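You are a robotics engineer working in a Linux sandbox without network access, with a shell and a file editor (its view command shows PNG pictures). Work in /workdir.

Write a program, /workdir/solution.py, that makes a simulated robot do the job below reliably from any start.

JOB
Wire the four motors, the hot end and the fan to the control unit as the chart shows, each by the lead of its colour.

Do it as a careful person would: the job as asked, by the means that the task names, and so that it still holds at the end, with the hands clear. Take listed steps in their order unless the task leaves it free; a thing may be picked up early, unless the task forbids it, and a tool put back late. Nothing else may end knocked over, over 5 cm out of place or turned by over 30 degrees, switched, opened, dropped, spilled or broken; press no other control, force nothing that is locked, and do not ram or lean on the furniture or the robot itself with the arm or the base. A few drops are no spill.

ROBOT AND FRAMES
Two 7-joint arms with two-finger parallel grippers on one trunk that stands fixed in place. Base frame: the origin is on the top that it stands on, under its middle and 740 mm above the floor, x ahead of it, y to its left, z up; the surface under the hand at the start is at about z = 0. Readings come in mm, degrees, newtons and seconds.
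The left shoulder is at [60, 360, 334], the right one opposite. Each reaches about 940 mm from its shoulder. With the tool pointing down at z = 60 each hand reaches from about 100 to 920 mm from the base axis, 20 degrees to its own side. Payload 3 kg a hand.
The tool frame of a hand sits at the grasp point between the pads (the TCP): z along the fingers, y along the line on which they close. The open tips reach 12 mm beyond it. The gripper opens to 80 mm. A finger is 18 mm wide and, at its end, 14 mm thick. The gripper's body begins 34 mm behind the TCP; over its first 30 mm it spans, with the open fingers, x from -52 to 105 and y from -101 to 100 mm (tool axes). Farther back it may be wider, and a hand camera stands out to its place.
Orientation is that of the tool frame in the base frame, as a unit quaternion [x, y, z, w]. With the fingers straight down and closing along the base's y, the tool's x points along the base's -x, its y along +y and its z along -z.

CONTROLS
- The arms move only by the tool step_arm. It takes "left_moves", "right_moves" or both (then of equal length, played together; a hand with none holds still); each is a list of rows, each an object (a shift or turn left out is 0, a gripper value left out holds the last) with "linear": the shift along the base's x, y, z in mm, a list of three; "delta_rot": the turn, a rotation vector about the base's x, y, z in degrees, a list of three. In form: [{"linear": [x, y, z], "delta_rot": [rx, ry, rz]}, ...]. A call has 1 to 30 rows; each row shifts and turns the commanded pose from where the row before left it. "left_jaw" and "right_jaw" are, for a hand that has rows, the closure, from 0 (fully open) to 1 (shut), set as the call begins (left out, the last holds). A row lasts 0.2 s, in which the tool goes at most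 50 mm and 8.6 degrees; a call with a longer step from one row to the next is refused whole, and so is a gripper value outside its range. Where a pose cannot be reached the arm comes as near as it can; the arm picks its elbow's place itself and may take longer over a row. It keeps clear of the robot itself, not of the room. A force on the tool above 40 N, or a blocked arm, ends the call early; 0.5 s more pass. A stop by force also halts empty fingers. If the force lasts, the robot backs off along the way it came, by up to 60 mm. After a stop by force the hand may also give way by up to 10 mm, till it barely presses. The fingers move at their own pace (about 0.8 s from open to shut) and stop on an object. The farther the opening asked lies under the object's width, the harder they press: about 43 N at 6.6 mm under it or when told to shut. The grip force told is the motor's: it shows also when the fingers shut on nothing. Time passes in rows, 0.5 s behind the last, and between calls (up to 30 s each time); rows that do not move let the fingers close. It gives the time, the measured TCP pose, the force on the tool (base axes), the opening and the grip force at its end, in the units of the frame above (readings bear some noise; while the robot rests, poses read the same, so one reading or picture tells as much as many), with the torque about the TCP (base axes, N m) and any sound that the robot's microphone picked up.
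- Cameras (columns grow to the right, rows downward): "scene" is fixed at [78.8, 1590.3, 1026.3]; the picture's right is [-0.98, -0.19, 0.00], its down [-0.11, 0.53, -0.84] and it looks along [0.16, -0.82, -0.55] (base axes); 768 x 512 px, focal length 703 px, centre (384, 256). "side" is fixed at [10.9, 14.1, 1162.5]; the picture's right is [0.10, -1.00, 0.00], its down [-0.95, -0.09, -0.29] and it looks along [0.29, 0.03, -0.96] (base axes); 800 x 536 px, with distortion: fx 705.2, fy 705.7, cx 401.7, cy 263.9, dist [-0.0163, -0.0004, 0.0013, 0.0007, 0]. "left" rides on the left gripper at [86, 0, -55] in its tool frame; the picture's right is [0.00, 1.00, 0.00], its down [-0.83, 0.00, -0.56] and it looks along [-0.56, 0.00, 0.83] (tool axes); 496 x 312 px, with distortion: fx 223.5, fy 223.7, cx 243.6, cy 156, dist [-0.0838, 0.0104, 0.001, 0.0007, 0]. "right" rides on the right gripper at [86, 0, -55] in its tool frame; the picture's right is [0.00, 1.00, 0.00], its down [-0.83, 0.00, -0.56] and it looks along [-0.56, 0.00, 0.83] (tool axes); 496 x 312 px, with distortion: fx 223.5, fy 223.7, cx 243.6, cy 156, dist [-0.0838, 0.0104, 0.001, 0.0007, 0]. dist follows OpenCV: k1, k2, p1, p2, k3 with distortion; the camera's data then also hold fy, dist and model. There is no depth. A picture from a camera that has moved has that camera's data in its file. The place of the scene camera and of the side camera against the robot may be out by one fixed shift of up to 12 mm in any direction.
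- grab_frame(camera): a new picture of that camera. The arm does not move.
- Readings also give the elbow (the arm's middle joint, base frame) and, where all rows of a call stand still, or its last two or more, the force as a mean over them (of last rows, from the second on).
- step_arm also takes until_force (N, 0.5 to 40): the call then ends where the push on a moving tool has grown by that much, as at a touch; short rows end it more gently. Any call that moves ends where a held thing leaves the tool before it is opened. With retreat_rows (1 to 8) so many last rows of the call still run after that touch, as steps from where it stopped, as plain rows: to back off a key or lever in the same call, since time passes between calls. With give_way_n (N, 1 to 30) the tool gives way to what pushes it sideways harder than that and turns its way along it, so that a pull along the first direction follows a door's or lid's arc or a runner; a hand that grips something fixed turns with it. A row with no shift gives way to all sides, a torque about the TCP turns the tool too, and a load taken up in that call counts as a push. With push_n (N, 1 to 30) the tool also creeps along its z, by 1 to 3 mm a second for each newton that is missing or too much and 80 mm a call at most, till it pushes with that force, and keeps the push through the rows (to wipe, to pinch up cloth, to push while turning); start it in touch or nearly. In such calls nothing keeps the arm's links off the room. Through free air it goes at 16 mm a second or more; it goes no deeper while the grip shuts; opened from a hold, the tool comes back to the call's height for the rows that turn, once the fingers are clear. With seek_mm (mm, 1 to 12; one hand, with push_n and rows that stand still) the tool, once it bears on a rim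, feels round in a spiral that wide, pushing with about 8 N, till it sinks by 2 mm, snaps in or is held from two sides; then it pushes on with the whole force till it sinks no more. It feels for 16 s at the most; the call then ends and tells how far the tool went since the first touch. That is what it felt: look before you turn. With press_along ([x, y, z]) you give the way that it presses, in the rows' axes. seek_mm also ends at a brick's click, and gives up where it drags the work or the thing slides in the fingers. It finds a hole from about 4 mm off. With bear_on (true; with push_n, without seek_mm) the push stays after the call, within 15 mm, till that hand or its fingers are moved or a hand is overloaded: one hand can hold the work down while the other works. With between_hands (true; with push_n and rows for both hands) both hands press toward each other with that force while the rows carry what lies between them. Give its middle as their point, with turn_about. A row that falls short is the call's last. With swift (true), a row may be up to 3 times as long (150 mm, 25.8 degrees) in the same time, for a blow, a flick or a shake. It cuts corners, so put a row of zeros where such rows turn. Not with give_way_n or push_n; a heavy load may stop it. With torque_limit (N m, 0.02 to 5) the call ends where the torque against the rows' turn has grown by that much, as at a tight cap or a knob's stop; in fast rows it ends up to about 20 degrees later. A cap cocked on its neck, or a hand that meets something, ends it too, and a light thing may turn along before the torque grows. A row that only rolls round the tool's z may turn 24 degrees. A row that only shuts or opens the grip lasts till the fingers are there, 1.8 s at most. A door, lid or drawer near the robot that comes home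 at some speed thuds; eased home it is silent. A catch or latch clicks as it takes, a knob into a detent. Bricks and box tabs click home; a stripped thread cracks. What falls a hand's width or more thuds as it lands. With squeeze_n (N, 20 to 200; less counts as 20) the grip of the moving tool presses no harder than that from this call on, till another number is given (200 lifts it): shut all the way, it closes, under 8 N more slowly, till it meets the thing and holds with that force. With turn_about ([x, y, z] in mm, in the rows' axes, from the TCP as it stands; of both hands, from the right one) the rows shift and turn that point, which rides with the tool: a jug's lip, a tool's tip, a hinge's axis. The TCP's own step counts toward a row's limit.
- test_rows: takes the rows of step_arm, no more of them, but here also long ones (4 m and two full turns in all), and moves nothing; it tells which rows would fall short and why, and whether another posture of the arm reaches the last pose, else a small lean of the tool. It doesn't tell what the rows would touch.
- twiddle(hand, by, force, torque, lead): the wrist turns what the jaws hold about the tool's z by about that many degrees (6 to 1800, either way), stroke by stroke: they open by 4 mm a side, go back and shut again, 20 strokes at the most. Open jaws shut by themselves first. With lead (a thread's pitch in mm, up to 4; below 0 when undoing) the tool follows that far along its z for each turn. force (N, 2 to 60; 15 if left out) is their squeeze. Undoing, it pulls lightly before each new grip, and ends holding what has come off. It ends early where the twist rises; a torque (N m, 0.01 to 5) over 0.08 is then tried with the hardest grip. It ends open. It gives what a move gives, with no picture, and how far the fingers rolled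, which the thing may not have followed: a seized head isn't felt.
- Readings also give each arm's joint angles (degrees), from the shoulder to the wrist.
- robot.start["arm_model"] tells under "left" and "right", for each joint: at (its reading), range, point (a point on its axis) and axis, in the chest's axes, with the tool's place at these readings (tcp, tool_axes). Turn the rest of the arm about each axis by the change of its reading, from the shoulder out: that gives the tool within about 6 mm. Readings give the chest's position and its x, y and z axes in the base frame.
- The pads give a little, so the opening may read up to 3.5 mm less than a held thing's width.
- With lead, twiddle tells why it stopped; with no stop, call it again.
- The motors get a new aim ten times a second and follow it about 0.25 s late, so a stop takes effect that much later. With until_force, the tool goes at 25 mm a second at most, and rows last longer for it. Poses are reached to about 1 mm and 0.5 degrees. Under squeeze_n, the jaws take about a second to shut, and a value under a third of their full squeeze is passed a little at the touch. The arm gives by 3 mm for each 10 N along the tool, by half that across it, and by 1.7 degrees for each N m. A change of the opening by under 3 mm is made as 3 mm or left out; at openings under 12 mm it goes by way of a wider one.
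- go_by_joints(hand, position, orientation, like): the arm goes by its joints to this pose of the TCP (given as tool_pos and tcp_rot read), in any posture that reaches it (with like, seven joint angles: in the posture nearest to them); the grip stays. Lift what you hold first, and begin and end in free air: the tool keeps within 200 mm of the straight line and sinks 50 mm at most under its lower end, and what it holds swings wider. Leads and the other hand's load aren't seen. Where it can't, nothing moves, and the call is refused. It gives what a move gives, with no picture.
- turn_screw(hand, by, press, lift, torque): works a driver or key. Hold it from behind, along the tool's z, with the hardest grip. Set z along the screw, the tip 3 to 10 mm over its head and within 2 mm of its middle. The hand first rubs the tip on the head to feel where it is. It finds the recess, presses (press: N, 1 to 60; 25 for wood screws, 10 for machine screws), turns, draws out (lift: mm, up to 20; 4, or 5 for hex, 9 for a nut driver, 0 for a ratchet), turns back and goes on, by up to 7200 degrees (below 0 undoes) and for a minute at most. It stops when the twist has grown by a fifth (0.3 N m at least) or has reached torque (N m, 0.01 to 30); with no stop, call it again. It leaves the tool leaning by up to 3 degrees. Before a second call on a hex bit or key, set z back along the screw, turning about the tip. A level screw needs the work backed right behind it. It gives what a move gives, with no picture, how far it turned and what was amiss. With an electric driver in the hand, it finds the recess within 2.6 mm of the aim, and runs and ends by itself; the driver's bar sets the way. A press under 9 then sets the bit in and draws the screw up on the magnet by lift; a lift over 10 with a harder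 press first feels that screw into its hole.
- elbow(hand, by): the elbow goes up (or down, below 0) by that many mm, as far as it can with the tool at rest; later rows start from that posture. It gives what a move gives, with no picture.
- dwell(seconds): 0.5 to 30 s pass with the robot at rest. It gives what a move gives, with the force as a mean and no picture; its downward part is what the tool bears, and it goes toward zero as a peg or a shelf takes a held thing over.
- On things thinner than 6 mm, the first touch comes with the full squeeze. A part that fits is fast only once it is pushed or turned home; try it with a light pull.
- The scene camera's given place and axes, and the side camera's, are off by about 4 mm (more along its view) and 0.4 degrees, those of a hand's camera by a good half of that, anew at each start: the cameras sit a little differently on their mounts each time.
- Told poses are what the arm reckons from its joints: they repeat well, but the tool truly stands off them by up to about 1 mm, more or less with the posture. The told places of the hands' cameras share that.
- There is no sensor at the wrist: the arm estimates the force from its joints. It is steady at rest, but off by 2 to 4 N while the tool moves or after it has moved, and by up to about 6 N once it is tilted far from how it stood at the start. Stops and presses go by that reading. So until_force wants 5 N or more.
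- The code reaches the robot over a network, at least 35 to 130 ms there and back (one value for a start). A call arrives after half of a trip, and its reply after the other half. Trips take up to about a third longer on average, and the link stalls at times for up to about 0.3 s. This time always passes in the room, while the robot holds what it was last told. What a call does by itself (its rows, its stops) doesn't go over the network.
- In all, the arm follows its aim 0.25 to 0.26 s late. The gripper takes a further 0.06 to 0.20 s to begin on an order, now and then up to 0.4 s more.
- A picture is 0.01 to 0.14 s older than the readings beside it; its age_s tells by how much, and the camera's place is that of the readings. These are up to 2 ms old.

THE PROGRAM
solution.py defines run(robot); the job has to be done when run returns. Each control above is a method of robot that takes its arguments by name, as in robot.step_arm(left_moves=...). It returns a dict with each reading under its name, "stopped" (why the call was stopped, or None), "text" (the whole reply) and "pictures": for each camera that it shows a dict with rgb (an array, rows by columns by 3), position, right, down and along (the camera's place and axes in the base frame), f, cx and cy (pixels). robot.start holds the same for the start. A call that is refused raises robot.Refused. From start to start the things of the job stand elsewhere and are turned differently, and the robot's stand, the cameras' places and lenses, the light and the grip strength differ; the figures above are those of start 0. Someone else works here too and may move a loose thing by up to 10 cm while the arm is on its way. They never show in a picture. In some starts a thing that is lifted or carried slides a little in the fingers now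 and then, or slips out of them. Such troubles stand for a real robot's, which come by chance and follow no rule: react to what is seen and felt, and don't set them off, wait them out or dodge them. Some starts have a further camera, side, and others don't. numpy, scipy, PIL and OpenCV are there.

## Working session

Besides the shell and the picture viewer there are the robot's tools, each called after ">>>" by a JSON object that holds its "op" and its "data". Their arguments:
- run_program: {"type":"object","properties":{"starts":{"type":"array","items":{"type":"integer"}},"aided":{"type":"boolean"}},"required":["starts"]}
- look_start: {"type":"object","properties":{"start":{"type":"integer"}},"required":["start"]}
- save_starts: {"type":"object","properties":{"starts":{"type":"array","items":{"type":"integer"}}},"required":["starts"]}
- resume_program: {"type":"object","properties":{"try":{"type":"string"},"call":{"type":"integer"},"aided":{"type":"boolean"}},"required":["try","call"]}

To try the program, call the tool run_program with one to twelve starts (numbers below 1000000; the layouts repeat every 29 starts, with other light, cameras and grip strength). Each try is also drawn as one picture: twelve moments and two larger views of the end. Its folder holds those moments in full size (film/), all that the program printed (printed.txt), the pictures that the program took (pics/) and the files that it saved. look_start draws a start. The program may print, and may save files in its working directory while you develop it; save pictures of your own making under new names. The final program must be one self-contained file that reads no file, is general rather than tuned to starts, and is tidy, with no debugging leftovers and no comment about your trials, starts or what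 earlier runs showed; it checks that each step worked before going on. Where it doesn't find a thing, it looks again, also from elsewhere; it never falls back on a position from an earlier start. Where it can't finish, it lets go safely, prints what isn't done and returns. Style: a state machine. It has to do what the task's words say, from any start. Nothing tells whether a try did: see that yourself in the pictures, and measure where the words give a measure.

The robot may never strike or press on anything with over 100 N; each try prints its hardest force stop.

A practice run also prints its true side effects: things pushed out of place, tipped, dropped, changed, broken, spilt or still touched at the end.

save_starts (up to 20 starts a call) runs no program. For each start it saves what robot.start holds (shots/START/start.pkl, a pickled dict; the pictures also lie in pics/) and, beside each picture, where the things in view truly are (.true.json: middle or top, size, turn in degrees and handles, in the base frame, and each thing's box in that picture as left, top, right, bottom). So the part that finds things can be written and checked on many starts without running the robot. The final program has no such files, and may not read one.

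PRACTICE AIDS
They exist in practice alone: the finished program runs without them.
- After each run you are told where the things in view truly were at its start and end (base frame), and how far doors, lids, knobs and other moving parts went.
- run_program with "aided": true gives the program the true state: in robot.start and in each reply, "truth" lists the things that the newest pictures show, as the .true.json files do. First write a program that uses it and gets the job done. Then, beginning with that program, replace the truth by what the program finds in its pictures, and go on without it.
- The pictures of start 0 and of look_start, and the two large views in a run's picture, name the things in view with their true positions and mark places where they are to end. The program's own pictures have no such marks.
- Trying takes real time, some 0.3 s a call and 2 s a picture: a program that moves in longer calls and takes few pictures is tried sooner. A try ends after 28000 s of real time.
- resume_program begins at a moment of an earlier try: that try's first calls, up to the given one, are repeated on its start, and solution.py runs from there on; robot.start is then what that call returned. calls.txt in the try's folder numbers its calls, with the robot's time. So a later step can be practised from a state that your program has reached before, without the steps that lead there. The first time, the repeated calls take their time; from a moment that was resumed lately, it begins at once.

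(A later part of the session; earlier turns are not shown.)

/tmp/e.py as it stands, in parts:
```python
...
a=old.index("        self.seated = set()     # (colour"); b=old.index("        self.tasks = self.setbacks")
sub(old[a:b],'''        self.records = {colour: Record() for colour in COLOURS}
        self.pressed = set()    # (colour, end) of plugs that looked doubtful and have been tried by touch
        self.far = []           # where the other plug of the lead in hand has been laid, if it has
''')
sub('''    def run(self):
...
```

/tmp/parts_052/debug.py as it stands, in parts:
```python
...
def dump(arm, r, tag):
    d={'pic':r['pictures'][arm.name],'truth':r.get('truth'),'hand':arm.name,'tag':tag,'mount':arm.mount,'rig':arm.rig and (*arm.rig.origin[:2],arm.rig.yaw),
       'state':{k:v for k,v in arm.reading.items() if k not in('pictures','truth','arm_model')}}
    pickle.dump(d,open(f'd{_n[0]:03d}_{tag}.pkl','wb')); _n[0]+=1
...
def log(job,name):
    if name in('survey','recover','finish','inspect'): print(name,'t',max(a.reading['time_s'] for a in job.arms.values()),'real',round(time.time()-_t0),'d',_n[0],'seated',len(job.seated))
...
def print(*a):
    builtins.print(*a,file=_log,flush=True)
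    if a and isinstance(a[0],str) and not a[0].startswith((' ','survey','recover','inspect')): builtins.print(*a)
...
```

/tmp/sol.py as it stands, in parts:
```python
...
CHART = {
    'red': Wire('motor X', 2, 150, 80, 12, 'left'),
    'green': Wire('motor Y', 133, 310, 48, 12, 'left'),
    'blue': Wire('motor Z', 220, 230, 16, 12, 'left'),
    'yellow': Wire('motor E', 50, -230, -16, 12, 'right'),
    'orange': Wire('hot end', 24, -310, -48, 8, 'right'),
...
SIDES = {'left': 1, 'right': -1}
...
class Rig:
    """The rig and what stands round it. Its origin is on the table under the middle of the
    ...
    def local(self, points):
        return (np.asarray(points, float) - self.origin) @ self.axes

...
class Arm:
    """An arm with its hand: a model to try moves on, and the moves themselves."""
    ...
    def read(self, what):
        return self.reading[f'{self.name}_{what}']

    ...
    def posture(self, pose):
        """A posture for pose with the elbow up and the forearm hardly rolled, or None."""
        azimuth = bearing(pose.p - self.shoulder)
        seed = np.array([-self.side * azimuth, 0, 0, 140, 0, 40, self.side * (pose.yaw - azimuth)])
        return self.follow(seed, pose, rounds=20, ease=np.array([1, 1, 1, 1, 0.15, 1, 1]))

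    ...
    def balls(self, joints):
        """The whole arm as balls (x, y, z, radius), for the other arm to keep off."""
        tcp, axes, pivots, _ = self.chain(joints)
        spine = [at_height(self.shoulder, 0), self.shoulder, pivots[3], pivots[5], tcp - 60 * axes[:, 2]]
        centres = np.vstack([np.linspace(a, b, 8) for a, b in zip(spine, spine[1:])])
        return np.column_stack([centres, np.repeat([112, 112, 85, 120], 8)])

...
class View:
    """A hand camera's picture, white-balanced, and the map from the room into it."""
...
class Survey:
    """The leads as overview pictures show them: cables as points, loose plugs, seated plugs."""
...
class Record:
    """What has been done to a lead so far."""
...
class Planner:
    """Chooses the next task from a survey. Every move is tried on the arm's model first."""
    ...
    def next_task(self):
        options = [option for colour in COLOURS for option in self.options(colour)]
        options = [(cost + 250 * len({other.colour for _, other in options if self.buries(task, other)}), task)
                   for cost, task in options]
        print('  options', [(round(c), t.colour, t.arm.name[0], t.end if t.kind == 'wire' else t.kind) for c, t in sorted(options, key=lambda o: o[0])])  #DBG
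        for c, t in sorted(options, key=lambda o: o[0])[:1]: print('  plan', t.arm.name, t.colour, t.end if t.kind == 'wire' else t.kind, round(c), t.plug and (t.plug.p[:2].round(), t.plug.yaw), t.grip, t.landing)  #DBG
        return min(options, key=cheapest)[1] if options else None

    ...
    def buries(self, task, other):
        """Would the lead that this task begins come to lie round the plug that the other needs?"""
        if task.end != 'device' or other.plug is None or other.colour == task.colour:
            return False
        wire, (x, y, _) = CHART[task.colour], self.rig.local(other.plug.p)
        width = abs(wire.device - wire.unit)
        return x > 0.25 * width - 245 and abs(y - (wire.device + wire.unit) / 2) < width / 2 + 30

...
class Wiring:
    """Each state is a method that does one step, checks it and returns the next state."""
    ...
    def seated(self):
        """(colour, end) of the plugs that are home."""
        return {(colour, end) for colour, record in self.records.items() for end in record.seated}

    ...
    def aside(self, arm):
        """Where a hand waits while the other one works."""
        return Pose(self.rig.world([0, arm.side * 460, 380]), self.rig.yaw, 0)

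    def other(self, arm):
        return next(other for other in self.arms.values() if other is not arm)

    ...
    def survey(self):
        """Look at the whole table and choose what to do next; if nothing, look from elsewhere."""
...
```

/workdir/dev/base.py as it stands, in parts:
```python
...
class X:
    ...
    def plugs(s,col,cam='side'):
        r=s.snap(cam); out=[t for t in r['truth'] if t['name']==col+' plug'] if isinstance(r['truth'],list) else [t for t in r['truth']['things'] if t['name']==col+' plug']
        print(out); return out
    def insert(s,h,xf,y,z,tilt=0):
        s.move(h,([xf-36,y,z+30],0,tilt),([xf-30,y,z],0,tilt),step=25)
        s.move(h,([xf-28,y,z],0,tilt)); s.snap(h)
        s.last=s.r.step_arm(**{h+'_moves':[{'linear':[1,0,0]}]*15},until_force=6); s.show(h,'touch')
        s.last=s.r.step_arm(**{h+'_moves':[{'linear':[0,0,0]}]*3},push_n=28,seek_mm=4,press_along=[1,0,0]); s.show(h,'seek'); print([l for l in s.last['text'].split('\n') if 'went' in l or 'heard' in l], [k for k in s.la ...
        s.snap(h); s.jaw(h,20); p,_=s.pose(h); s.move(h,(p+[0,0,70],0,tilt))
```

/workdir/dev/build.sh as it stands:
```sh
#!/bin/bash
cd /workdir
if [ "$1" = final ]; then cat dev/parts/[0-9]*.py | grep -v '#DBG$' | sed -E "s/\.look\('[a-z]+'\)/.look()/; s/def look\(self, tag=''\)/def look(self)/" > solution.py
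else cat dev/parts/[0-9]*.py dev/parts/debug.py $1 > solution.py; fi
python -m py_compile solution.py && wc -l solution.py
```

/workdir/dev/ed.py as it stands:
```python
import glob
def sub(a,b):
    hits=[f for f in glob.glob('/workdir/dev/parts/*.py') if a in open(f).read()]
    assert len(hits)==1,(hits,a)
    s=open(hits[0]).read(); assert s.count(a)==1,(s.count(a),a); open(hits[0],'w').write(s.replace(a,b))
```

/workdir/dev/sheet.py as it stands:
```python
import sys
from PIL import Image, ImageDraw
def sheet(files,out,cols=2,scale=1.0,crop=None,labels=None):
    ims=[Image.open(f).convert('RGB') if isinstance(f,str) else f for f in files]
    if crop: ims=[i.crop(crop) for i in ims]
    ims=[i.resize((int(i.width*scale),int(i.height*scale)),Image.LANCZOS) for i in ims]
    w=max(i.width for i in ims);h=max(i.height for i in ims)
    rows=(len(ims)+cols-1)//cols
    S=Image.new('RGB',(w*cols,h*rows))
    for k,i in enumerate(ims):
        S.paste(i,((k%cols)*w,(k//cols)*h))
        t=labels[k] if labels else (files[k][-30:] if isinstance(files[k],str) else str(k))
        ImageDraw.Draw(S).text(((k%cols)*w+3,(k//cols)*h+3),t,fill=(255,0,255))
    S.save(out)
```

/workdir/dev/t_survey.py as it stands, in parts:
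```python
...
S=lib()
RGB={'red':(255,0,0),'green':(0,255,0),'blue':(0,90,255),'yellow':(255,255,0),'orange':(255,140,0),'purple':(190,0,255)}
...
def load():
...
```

View /workdir/view/a.png

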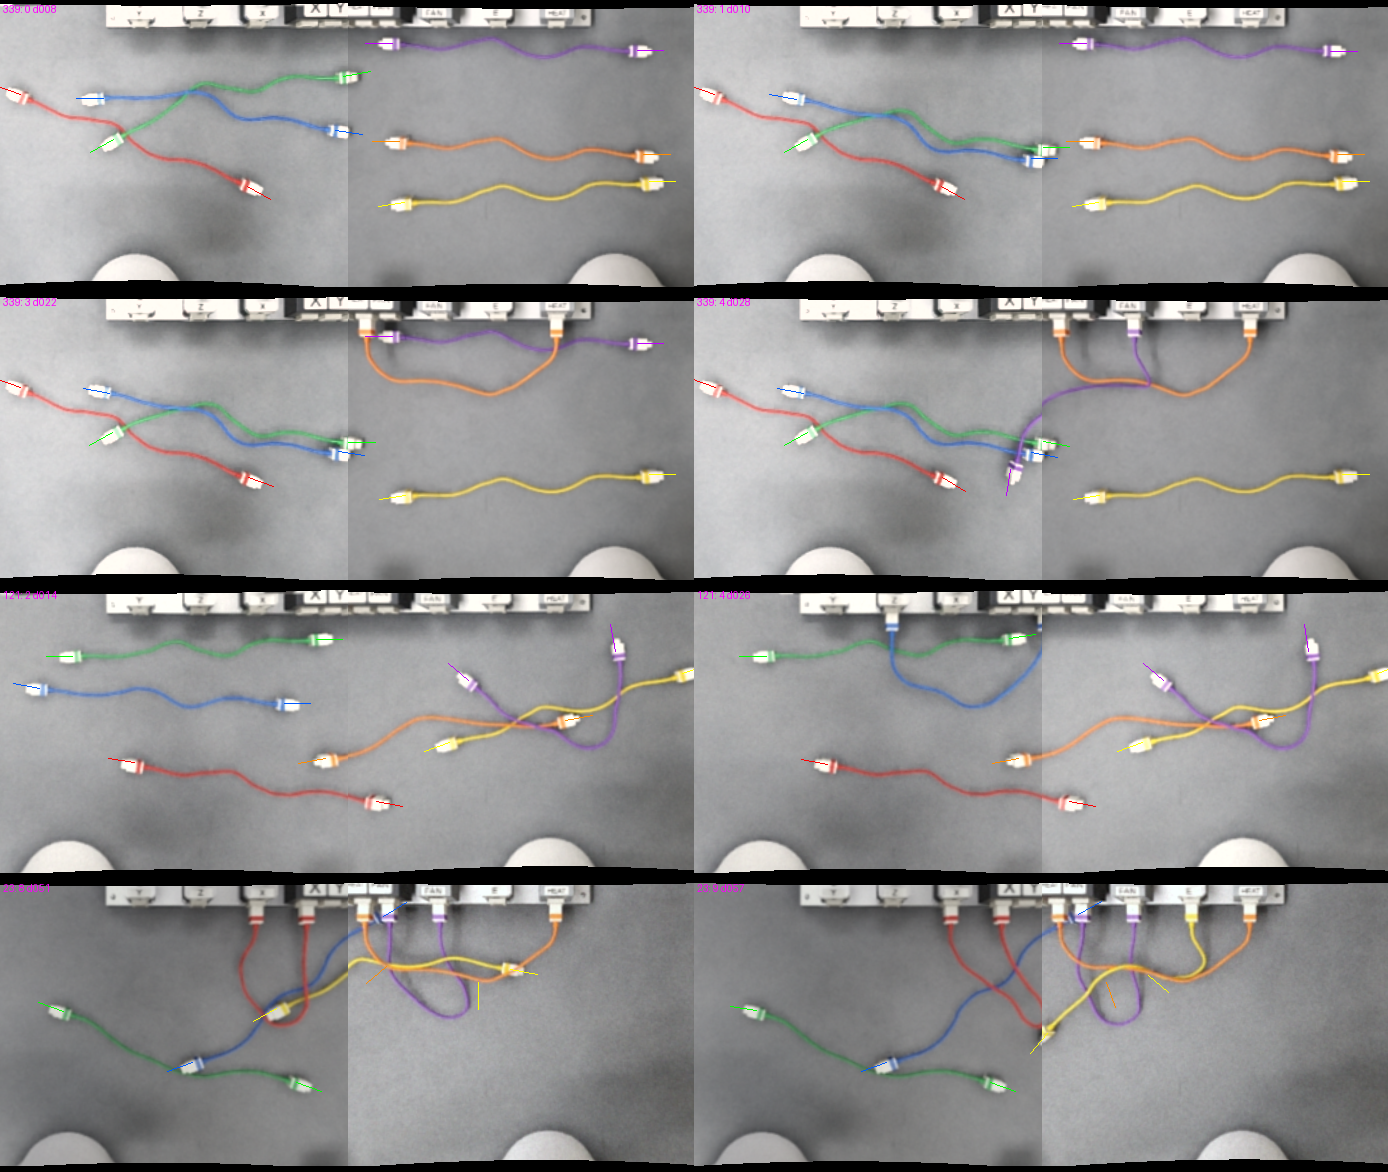

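```bash
cd /workdir; cat dev/t_land.py; cat dev/t_survey.py | head -40; cat dev/data.py; grep -n "options" runs/041_start339/log.txt | head -3 | cut -c1-250;  grep -n "options" runs/041_start121/log.txt | head -4| cut -c1-250; grep -n "options" runs/024_start23/log.txt | head -8| cut -c1-250
```

```text
# first wirings: planned against actual landing
import sys,re; sys.path.insert(0,'dev')
from t_survey import *
import glob
st=pickle.load(open('shots/0/start.pkl','rb'))
class R: start=st
arms={n:S.Arm(R,n) for n in S.SIDES}
rows=[]
for run in sorted(sum((glob.glob(f'runs/{r}_start*') for r in sys.argv[1].split()),[])):
    try: L=open(run+'/log.txt').read().split('\n')
    except FileNotFoundError: continue
    d=None; seen=set()
    for i,l in enumerate(L):
        m=re.match(r'survey t \S+ real \d+ d (\d+)',l)
        if m: d=int(m.group(1))
        m=re.match(r'  plan (\w+) (\w+) device \S+ \(array\(\[\s*(\S+),\s*(\S+)\]\), (\S+)\)',l)
        if not m or m.group(2) in seen: continue
        col=m.group(2); rest=L[i+1:]
        j=next((k for k,x in enumerate(rest) if x.startswith('  plan')),None)
        if j is None or f'{col} unit' not in rest[j]: continue
        seen.add(col)
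        m2=re.search(r'\(\[\s*(\S+),\s*(\S+)\]\), (\S+)\)',rest[j])
        w=next((re.search(r' w (\S+)',x).group(1) for x in rest[j:j+8] if x.strip().startswith('grasp')),'-')
        A=[pickle.load(open(f'{run}/d{k:03d}_survey.pkl','rb')) for k in (d,d+1)]
        vs=[S.View(a['pic'],Rotation.from_quat(a['state'][a['hand']+'_tcp_rot']).as_matrix()@a['mount']) for a in A]
        rig=S.Rig(*A[1]['rig']); sv=S.Survey(vs,rig,set())
        P=S.Planner(sv,arms,set(),[],[]); c,land=P.landings(col)[0]
        side=S.SIDES[S.CHART[col].hand]; p=np.array([float(m2.group(1)),float(m2.group(2)),5.5]); yaw=float(m2.group(3))
        off=(p-land.p)@S.turn(land.yaw); seat=rig.seat(col,'device')
        rows.append((round(-side*(land.yaw-rig.yaw)),round(c),run[5:],col,round(off[0]),round(-side*off[1]),round(-side*S.unwrap(yaw,-side*120)),w,round(p[0]-seat[0]),round(-side*(p[1]-seat[1]))))
pickle.dump(rows,open('/tmp/land.pkl','wb'))
a=np.array([[r[0],r[1],r[4],r[5],r[6],r[8],r[9]] for r in rows])
for ang in sorted(set(a[:,0])):
    k=a[a[:,0]==ang]; print(ang,len(k),'cost',k[:,1].min(),k[:,1].max(),'off',k[:,2:4].mean(0).round(),k[:,2:4].std(0).round(),'yaw',k[:,4].min(),k[:,4].max(),'at',k[:,5:].mean(0).round())
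for r in rows:
    if r[1]>45 or r[7]=='-' or not 14<float(r[7])<16.3: print(r)
import sys,time; sys.path.insert(0,'dev')
from data import *; import cv2, collections
S=lib()
RGB={'red':(255,0,0),'green':(0,255,0),'blue':(0,90,255),'yellow':(255,255,0),'orange':(255,140,0),'purple':(190,0,255)}
def picture(sv,res=2):
    vs=sv.views; y0=sv.rig.origin[1]
    xs=np.arange(560,80,-res); ys=np.arange(y0+620,y0-620,-res)
    P=S.lattice(xs,ys,[3]).reshape(len(xs),len(ys),3)
    a=[np.where(v.shows(P)[...,None],v.sample(v.rgb,P),0) for v in vs]
    im=np.clip(np.where((P[...,1]>y0)[...,None],a[0],a[1]),0,255).astype(np.uint8).copy()
    px=lambda p:(int((ys[0]-p[1])/res),int((xs[0]-p[0])/res))
    return im,px
def load():
    import os
    if os.path.exists('/tmp/sv.pkl'): return pickle.load(open('/tmp/sv.pkl','rb'))
    mounts(S); V=collections.defaultdict(list); R=collections.defaultdict(list)
    for d in data('011','survey'): V[d['start']].append(view(S,d))
    for d in data('011','rig'): R[d['start']].append(view(S,d))
    out={}
    for s in V:
        rig=max((S.spot_unit(v) for v in [view(S,d) for d in data('011','first',s)]),key=lambda f:f[0])[1]
        out[s]=(V[s],S.fit_rig(R[s],rig)[1])
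    pickle.dump(out,open('/tmp/sv.pkl','wb')); return out
if __name__=='__main__':
    ims=[];L=[]
    for s,(vs,rig) in load().items():
        t=time.time(); sv=S.Survey(vs,rig,set()); print(s,rig.origin,round(time.time()-t,1),sv.breaks,[len(p) for p in sv.plugs.values()],[sv.shows_seated(c,e) for c in S.COLOURS for e in S.ENDS].count(True))
        im,px=picture(sv,1.6)
        for c in S.COLOURS:
            for p in sv.plugs[c]: cv2.line(im,px(p.p),px(p.p+40*S.ahead(p.yaw)),RGB[c],1)
        ims.append(Image.fromarray(im)); L.append(str(s))
    sheet(ims,'view/a.png',cols=2,labels=L)
import pickle,glob,sys,re,numpy as np,importlib.util
from scipy.spatial.transform import Rotation
sys.path.insert(0,'/workdir/dev')
from sheet import *
np.set_printoptions(precision=2,suppress=True,linewidth=200)
def lib():
    src=''.join(open(f).read() for f in sorted(glob.glob('/workdir/dev/parts/[0-9]*.py')))
    open('/tmp/sol.py','w').write(src)
    spec=importlib.util.spec_from_file_location('sol','/tmp/sol.py'); m=importlib.util.module_from_spec(spec); sys.modules['sol']=m; spec.loader.exec_module(m); return m
def data(run,tag='*',start='*'):
    for f in sorted(glob.glob(f'/workdir/runs/{run}_start{start}/d*_{tag}.pkl'),key=lambda f:(int(re.search(r'start(\d+)',f).group(1)),f)):
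        d=pickle.load(open(f,'rb')); d['file']=f; d['start']=int(re.search(r'start(\d+)',f).group(1)); h=d['hand']; st=d['state']
        d['p']=np.array(st[h+'_tool_pos']); d['R']=Rotation.from_quat(st[h+'_tcp_rot']).as_matrix(); d['w']=st[h+'_width']
        yield d
def things(d):
    t=d['truth']; return t['things'] if isinstance(t,dict) else t
_M={}
def mounts(S,run='011'):
    import collections,os
    R=collections.defaultdict(list)
    for d in data(run):
        if d['tag'] in('first','survey'): R[d['start'],d['hand']].append((S.View(d['pic']),d['p'],d['R']))
    for k,v in R.items(): _M[k]=S.fit_mount(v)
    return _M
def view(S,d): return S.View(d['pic'],d['R']@(d['mount'] if 'mount' in d else _M[d['start'],d['hand']]))
def cam(d):
    c=dict(d['pic']); c['position']=np.array(c['position'])+d['R']@_M[d['start'],d['hand']]; return c
6:  options [(-313, 'green', 'l', 'sweep'), (37, 'blue', 'l', 'device'), (55, 'orange', 'r', 'device'), (129, 'red', 'l', 'device'), (260, 'purple', 'r', 'device'), (325, 'yellow', 'r', 'device')]
11:  options [(91, 'orange', 'r', 'device'), (129, 'red', 'l', 'device'), (267, 'purple', 'r', 'device'), (333, 'blue', 'l', 'device'), (520, 'green', 'l', 'device'), (597, 'yellow', 'r', 'device'), (625, 'green', 'l', 'sweep')]
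20:  options [(-1000, 'orange', 'r', 'unit'), (-440, 'orange', 'r', 'device'), (237, 'red', 'r', 'pull'), (288, 'purple', 'r', 'device'), (363, 'yellow', 'r', 'device'), (385, 'blue', 'l', 'sweep'), (402, 'red', 'r', 'sweep'), (522, 'green', 'l', 'de
6:  options [(-495, 'purple', 'r', 'pull'), (47, 'blue', 'l', 'device'), (52, 'orange', 'r', 'device'), (103, 'yellow', 'r', 'device'), (327, 'red', 'l', 'device'), (331, 'green', 'l', 'device')]
12:  options [(-234, 'purple', 'r', 'pull'), (-64, 'purple', 'r', 'sweep'), (47, 'blue', 'l', 'device'), (120, 'yellow', 'r', 'device'), (302, 'orange', 'r', 'device'), (327, 'red', 'l', 'device'), (331, 'green', 'l', 'device')]
18:  options [(47, 'blue', 'l', 'device'), (119, 'purple', 'r', 'device'), (322, 'orange', 'r', 'device'), (326, 'red', 'l', 'device'), (329, 'green', 'l', 'device'), (375, 'yellow', 'r', 'device')]
27:  options [(-975, 'blue', 'l', 'unit'), (-440, 'blue', 'l', 'device'), (75, 'green', 'l', 'device'), (77, 'red', 'l', 'device'), (84, 'purple', 'r', 'device'), (167, 'orange', 'r', 'device'), (359, 'yellow', 'r', 'device')]
6:  options [(-444, 'blue', 'l', 'pull'), (-259, 'blue', 'l', 'sweep'), (55, 'purple', 'r', 'device'), (55, 'yellow', 'r', 'device'), (232, 'orange', 'r', 'pull'), (295, 'red', 'l', 'device'), (319, 'green', 'l', 'device'), (427, 'orange', 'r', 'swee
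12:  options [(88, 'purple', 'r', 'device'), (97, 'orange', 'r', 'device'), (128, 'yellow', 'r', 'device'), (296, 'red', 'l', 'device'), (340, 'green', 'l', 'device'), (398, 'blue', 'l', 'device')]
25:  options [(45, 'red', 'l', 'device'), (76, 'purple', 'r', 'device'), (236, 'orange', 'r', 'pull'), (340, 'green', 'l', 'device'), (378, 'yellow', 'r', 'device'), (422, 'blue', 'l', 'device'), (427, 'orange', 'r', 'sweep')]
35:  options [(-1000, 'red', 'l', 'unit'), (92, 'purple', 'r', 'device'), (344, 'yellow', 'r', 'device'), (361, 'green', 'l', 'device'), (372, 'orange', 'r', 'device'), (538, 'blue', 'l', 'device')]
44:  options [(82, 'purple', 'r', 'device'), (339, 'green', 'l', 'device'), (347, 'orange', 'r', 'device'), (490, 'yellow', 'r', 'device'), (557, 'blue', 'l', 'device')]
53:  options [(-1000, 'purple', 'r', 'unit'), (255, 'yellow', 'r', 'device'), (285, 'orange', 'r', 'pull'), (405, 'green', 'l', 'device'), (466, 'orange', 'l', 'sweep'), (516, 'blue', 'l', 'device')]
62:  options [(116, 'orange', 'r', 'device'), (240, 'yellow', 'r', 'device'), (339, 'green', 'l', 'device'), (554, 'blue', 'l', 'device')]
71:  options [(-1000, 'orange', 'r', 'unit'), (338, 'green', 'l', 'device'), (466, 'yellow', 'r', 'device'), (474, 'blue', 'l', 'device')]
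```

```bash
cd /workdir; cat > dev/t_loops.py <<'E'
# final loops of the wired leads in the rig frame
import sys; sys.path.insert(0,'dev')
from t_survey import *
import glob
im=np.zeros((300,800,3),np.float32); P={c:[] for c in S.COLOURS}
for run in sorted(sum((glob.glob(f'runs/{r}_start*') for r in sys.argv[1].split()),[])):
    L=open(run+'/log.txt').read()
    if 'All six' not in L: continue
    A=[pickle.load(open(f,'rb')) for f in sorted(glob.glob(run+'/d*_survey.pkl'))[-2:]]
    vs=[S.View(a['pic'],Rotation.from_quat(a['state'][a['hand']+'_tcp_rot']).as_matrix()@a['mount']) for a in A]
    rig=S.Rig(*A[1]['rig']); sv=S.Survey(vs,rig,{(c,e) for c in S.COLOURS for e in S.ENDS})
    for c in S.COLOURS: P[c].append(rig.local(sv.cables[c]))
pickle.dump(P,open('/tmp/loops.pkl','wb'))
ims=[]
for c in S.COLOURS:
    im=np.zeros((260,460,3),np.uint8); s=S.SIDES[S.CHART[c].hand]
    for k,p in enumerate(P[c]):
        for x,y,_ in p:
            u,v=int(s*y+60),int(-x)
            if 0<=u<460 and 0<=v<260: im[v,u]=np.array(RGB[c])*0.6+100
    for v in range(0,260,50): im[v,::4]=120
    for u in range(10,460,50): im[::4,u]=120
    ims.append(Image.fromarray(im))
sheet(ims,'view/a.png',cols=3,labels=list(S.COLOURS))
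E
python3 dev/t_loops.py "041 024"
```

```text
(no output)
```

View /workdir/view/a.png

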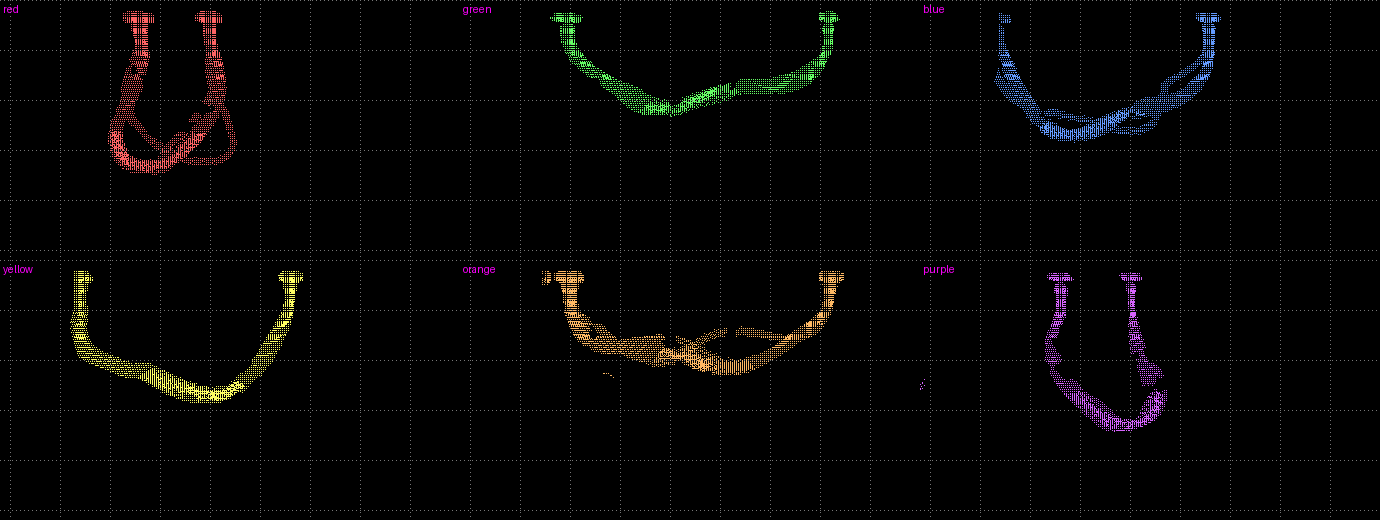

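```bash
cd /workdir; cp -r dev/parts /tmp/parts_067; cat > /tmp/e.py <<'E'
import sys; sys.path.insert(0,'/workdir/dev')
from ed import sub
sub('''        options = [(cost + 250 * len({other.colour for _, other in options if self.buries(task, other)}), task)
                   for cost, task in options]
''','''        plugs = {task.colour: task.plug for _, task in sorted(options, key=cheapest, reverse=True)}
        options = [(cost + sum(self.burial(task, *other) for other in plugs.items()), task) for cost, task in options]
''')
sub('''    def buries(self, task, other):
        """Would the lead that this task begins come to lie round the plug that the other needs?"""
        if task.end != 'device' or other.plug is None or other.colour == task.colour:
            return False
        wire, (x, y, _) = CHART[task.colour], self.rig.local(other.plug.p)
        width = abs(wire.device - wire.unit)
        return x > 0.25 * width - 245 and abs(y - (wire.device + wire.unit) / 2) < width / 2 + 30
''','''    def encloses(self, colour, points, margin):
        """Will one of the points lie in the loop that this lead makes once it is wired?"""
        wire, (x, y, _) = CHART[colour], self.rig.local(points).T
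        width = abs(wire.device - wire.unit)
        across = (y - (wire.device + wire.unit) / 2) / (width / 2 + 20 + margin)
        return bool((np.hypot(across, x / (186 - 0.27 * width + margin)) < 1).any())

    def burial(self, task, colour, plug):
        """A cost for beginning a lead that will lie over another one, or round the plug to take
        that one by. A lead that is drawn out from under a wired one may keep a curl."""
        if task.kind != 'wire' or task.end != 'device' or colour == task.colour:
            return 0
        return (200 * self.encloses(task.colour, self.survey.cables[colour], 0)
                + 100 * bool(plug and self.encloses(task.colour, plug.p, 25)))
''')
E
python3 /tmp/e.py
cat > dev/t_opt.py <<'E'
# replay the planner on logged surveys: t_opt.py RUN_startS [indices]
import sys,re; sys.path.insert(0,'dev')
from t_survey import *
import glob
st=pickle.load(open('shots/0/start.pkl','rb'))
def replay(run,idx=None):
    L=open(f'runs/{run}/log.txt').read().split('\n'); seated={c:set() for c in S.COLOURS}; k=-1; last=None; n=0
    for l in L:
        m=re.match(r'  plan (\w+) (\w+) (\w+)',l)
        if m: last=m.groups()
        m=re.match(r'survey t \S+ real \d+ d (\d+) seated (\d+)',l)
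        if not m: continue
        k+=1; d=int(m.group(1))
        if int(m.group(2))>n: seated[last[1]].add(last[2])
        if int(m.group(2))<n: seated[last[1]].clear()
        n=int(m.group(2))
        if (idx and k not in idx) or (not idx and n%2) or n==12: continue
        A=[pickle.load(open(f'runs/{run}/d{j:03d}_survey.pkl','rb')) for j in (d,d+1)]
        vs=[S.View(a['pic'],Rotation.from_quat(a['state'][a['hand']+'_tcp_rot']).as_matrix()@a['mount']) for a in A]
        rig=S.Rig(*A[1]['rig']); sv=S.Survey(vs,rig,{(c,e) for c in seated for e in seated[c]})
        class R: start=pickle.load(open(f'shots/{int(run.split("start")[1])%29}/start.pkl','rb'))
        arms={nm:S.Arm(R,nm) for nm in S.SIDES}; job=S.Wiring.__new__(S.Wiring); job.rig=rig; job.arms=arms
        for a,x in zip(arms.values(),A): a.rig=rig; a.reading=x['state']
        for a in arms.values(): o=job.other(a); a.neighbour=o.balls(o.posture(job.aside(o)))
        rec={c:S.Record() for c in S.COLOURS}
        for c in rec: rec[c].seated=set(seated[c])
        yield k,S.Planner(sv,arms,rec)
if __name__=='__main__':
    for k,P in replay(sys.argv[1],eval(f'[{sys.argv[2]}]') if len(sys.argv)>2 else None): print(k,end=' '); P.next_task()
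E
for a in "041_start339 1" "041_start121 2" "024_start23 0,1,2,4"; do python3 dev/t_opt.py $a | cut -c1-250; done
```

```text
1   options [(83, 'blue', 'l', 'device'), (291, 'orange', 'r', 'device'), (312, 'yellow', 'r', 'device'), (329, 'red', 'l', 'device'), (338, 'purple', 'r', 'device'), (425, 'green', 'l', 'sweep'), (520, 'green', 'l', 'device')]
  plan left blue device 83 (array([362., 407.]), np.float64(80.0)) Grip(back=2, above=11.5, tilt=0, opening=26) [222.97  53.24   5.5 ]
2   options [(-426, 'purple', 'r', 'pull'), (-231, 'purple', 'l', 'sweep'), (79, 'green', 'l', 'device'), (247, 'blue', 'l', 'device'), (306, 'orange', 'r', 'device'), (333, 'yellow', 'r', 'device'), (579, 'red', 'l', 'device')]
  plan right purple pull -426 (array([ 413., -462.]), np.float64(10.0)) Grip(back=0, above=10.5, tilt=0, opening=26) None
0   options [(-364, 'blue', 'l', 'pull'), (-179, 'blue', 'l', 'sweep'), (269, 'green', 'l', 'device'), (295, 'red', 'l', 'device'), (297, 'orange', 'r', 'device'), (518, 'purple', 'r', 'device'), (596, 'yellow', 'r', 'device')]
  plan left blue pull -364 (array([475., 357.]), np.float64(260.0)) Grip(back=0, above=10.5, tilt=0, opening=26) None
1   options [(97, 'red', 'l', 'device'), (99, 'green', 'l', 'device'), (428, 'blue', 'l', 'device'), (497, 'orange', 'r', 'device'), (746, 'purple', 'r', 'device'), (842, 'yellow', 'r', 'device')]
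  plan left red device 97 (array([281., 247.]), np.float64(110.0)) Grip(back=8, above=10.3, tilt=15, opening=26) [ 251.15 -145.28    5.5 ]
2   options [(97, 'red', 'l', 'device'), (99, 'green', 'l', 'device'), (236, 'orange', 'r', 'pull'), (427, 'orange', 'r', 'sweep'), (548, 'blue', 'l', 'device'), (745, 'purple', 'r', 'device'), (838, 'yellow', 'r', 'device')]
  plan left red device 97 (array([281., 245.]), np.float64(110.0)) Grip(back=8, above=10.3, tilt=15, opening=26) [ 251.15 -145.28    5.5 ]
4   options [(89, 'green', 'l', 'device'), (486, 'blue', 'l', 'device'), (497, 'orange', 'r', 'device'), (544, 'purple', 'r', 'device'), (743, 'yellow', 'r', 'device')]
  plan left green device 89 (array([205.,  16.]), np.float64(-110.0)) Grip(back=2, above=10.3, tilt=0, opening=26) [224.1   34.11   5.5 ]
```

```bash
cd /workdir; dev/build.sh; python3 -c "import ast;ast.parse(open('solution.py').read())"; tail -5 solution.py | cut -c1-100; grep -c "def run" solution.py
```

```text
1500 solution.py
        if j is None: return ('ik',pose.p.round(),round(pose.yaw),round(pose.tilt),round(span(pose.p
        if not self.is_free(j,margin):
            nb=self.neighbour; self.neighbour=np.zeros((0,4)); k=self.is_free(j,margin); self.neighb
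            return ('other arm' if k else 'hit',self.rig.local(pose.p).round(),round(pose.yaw),round
        last=j
2
```

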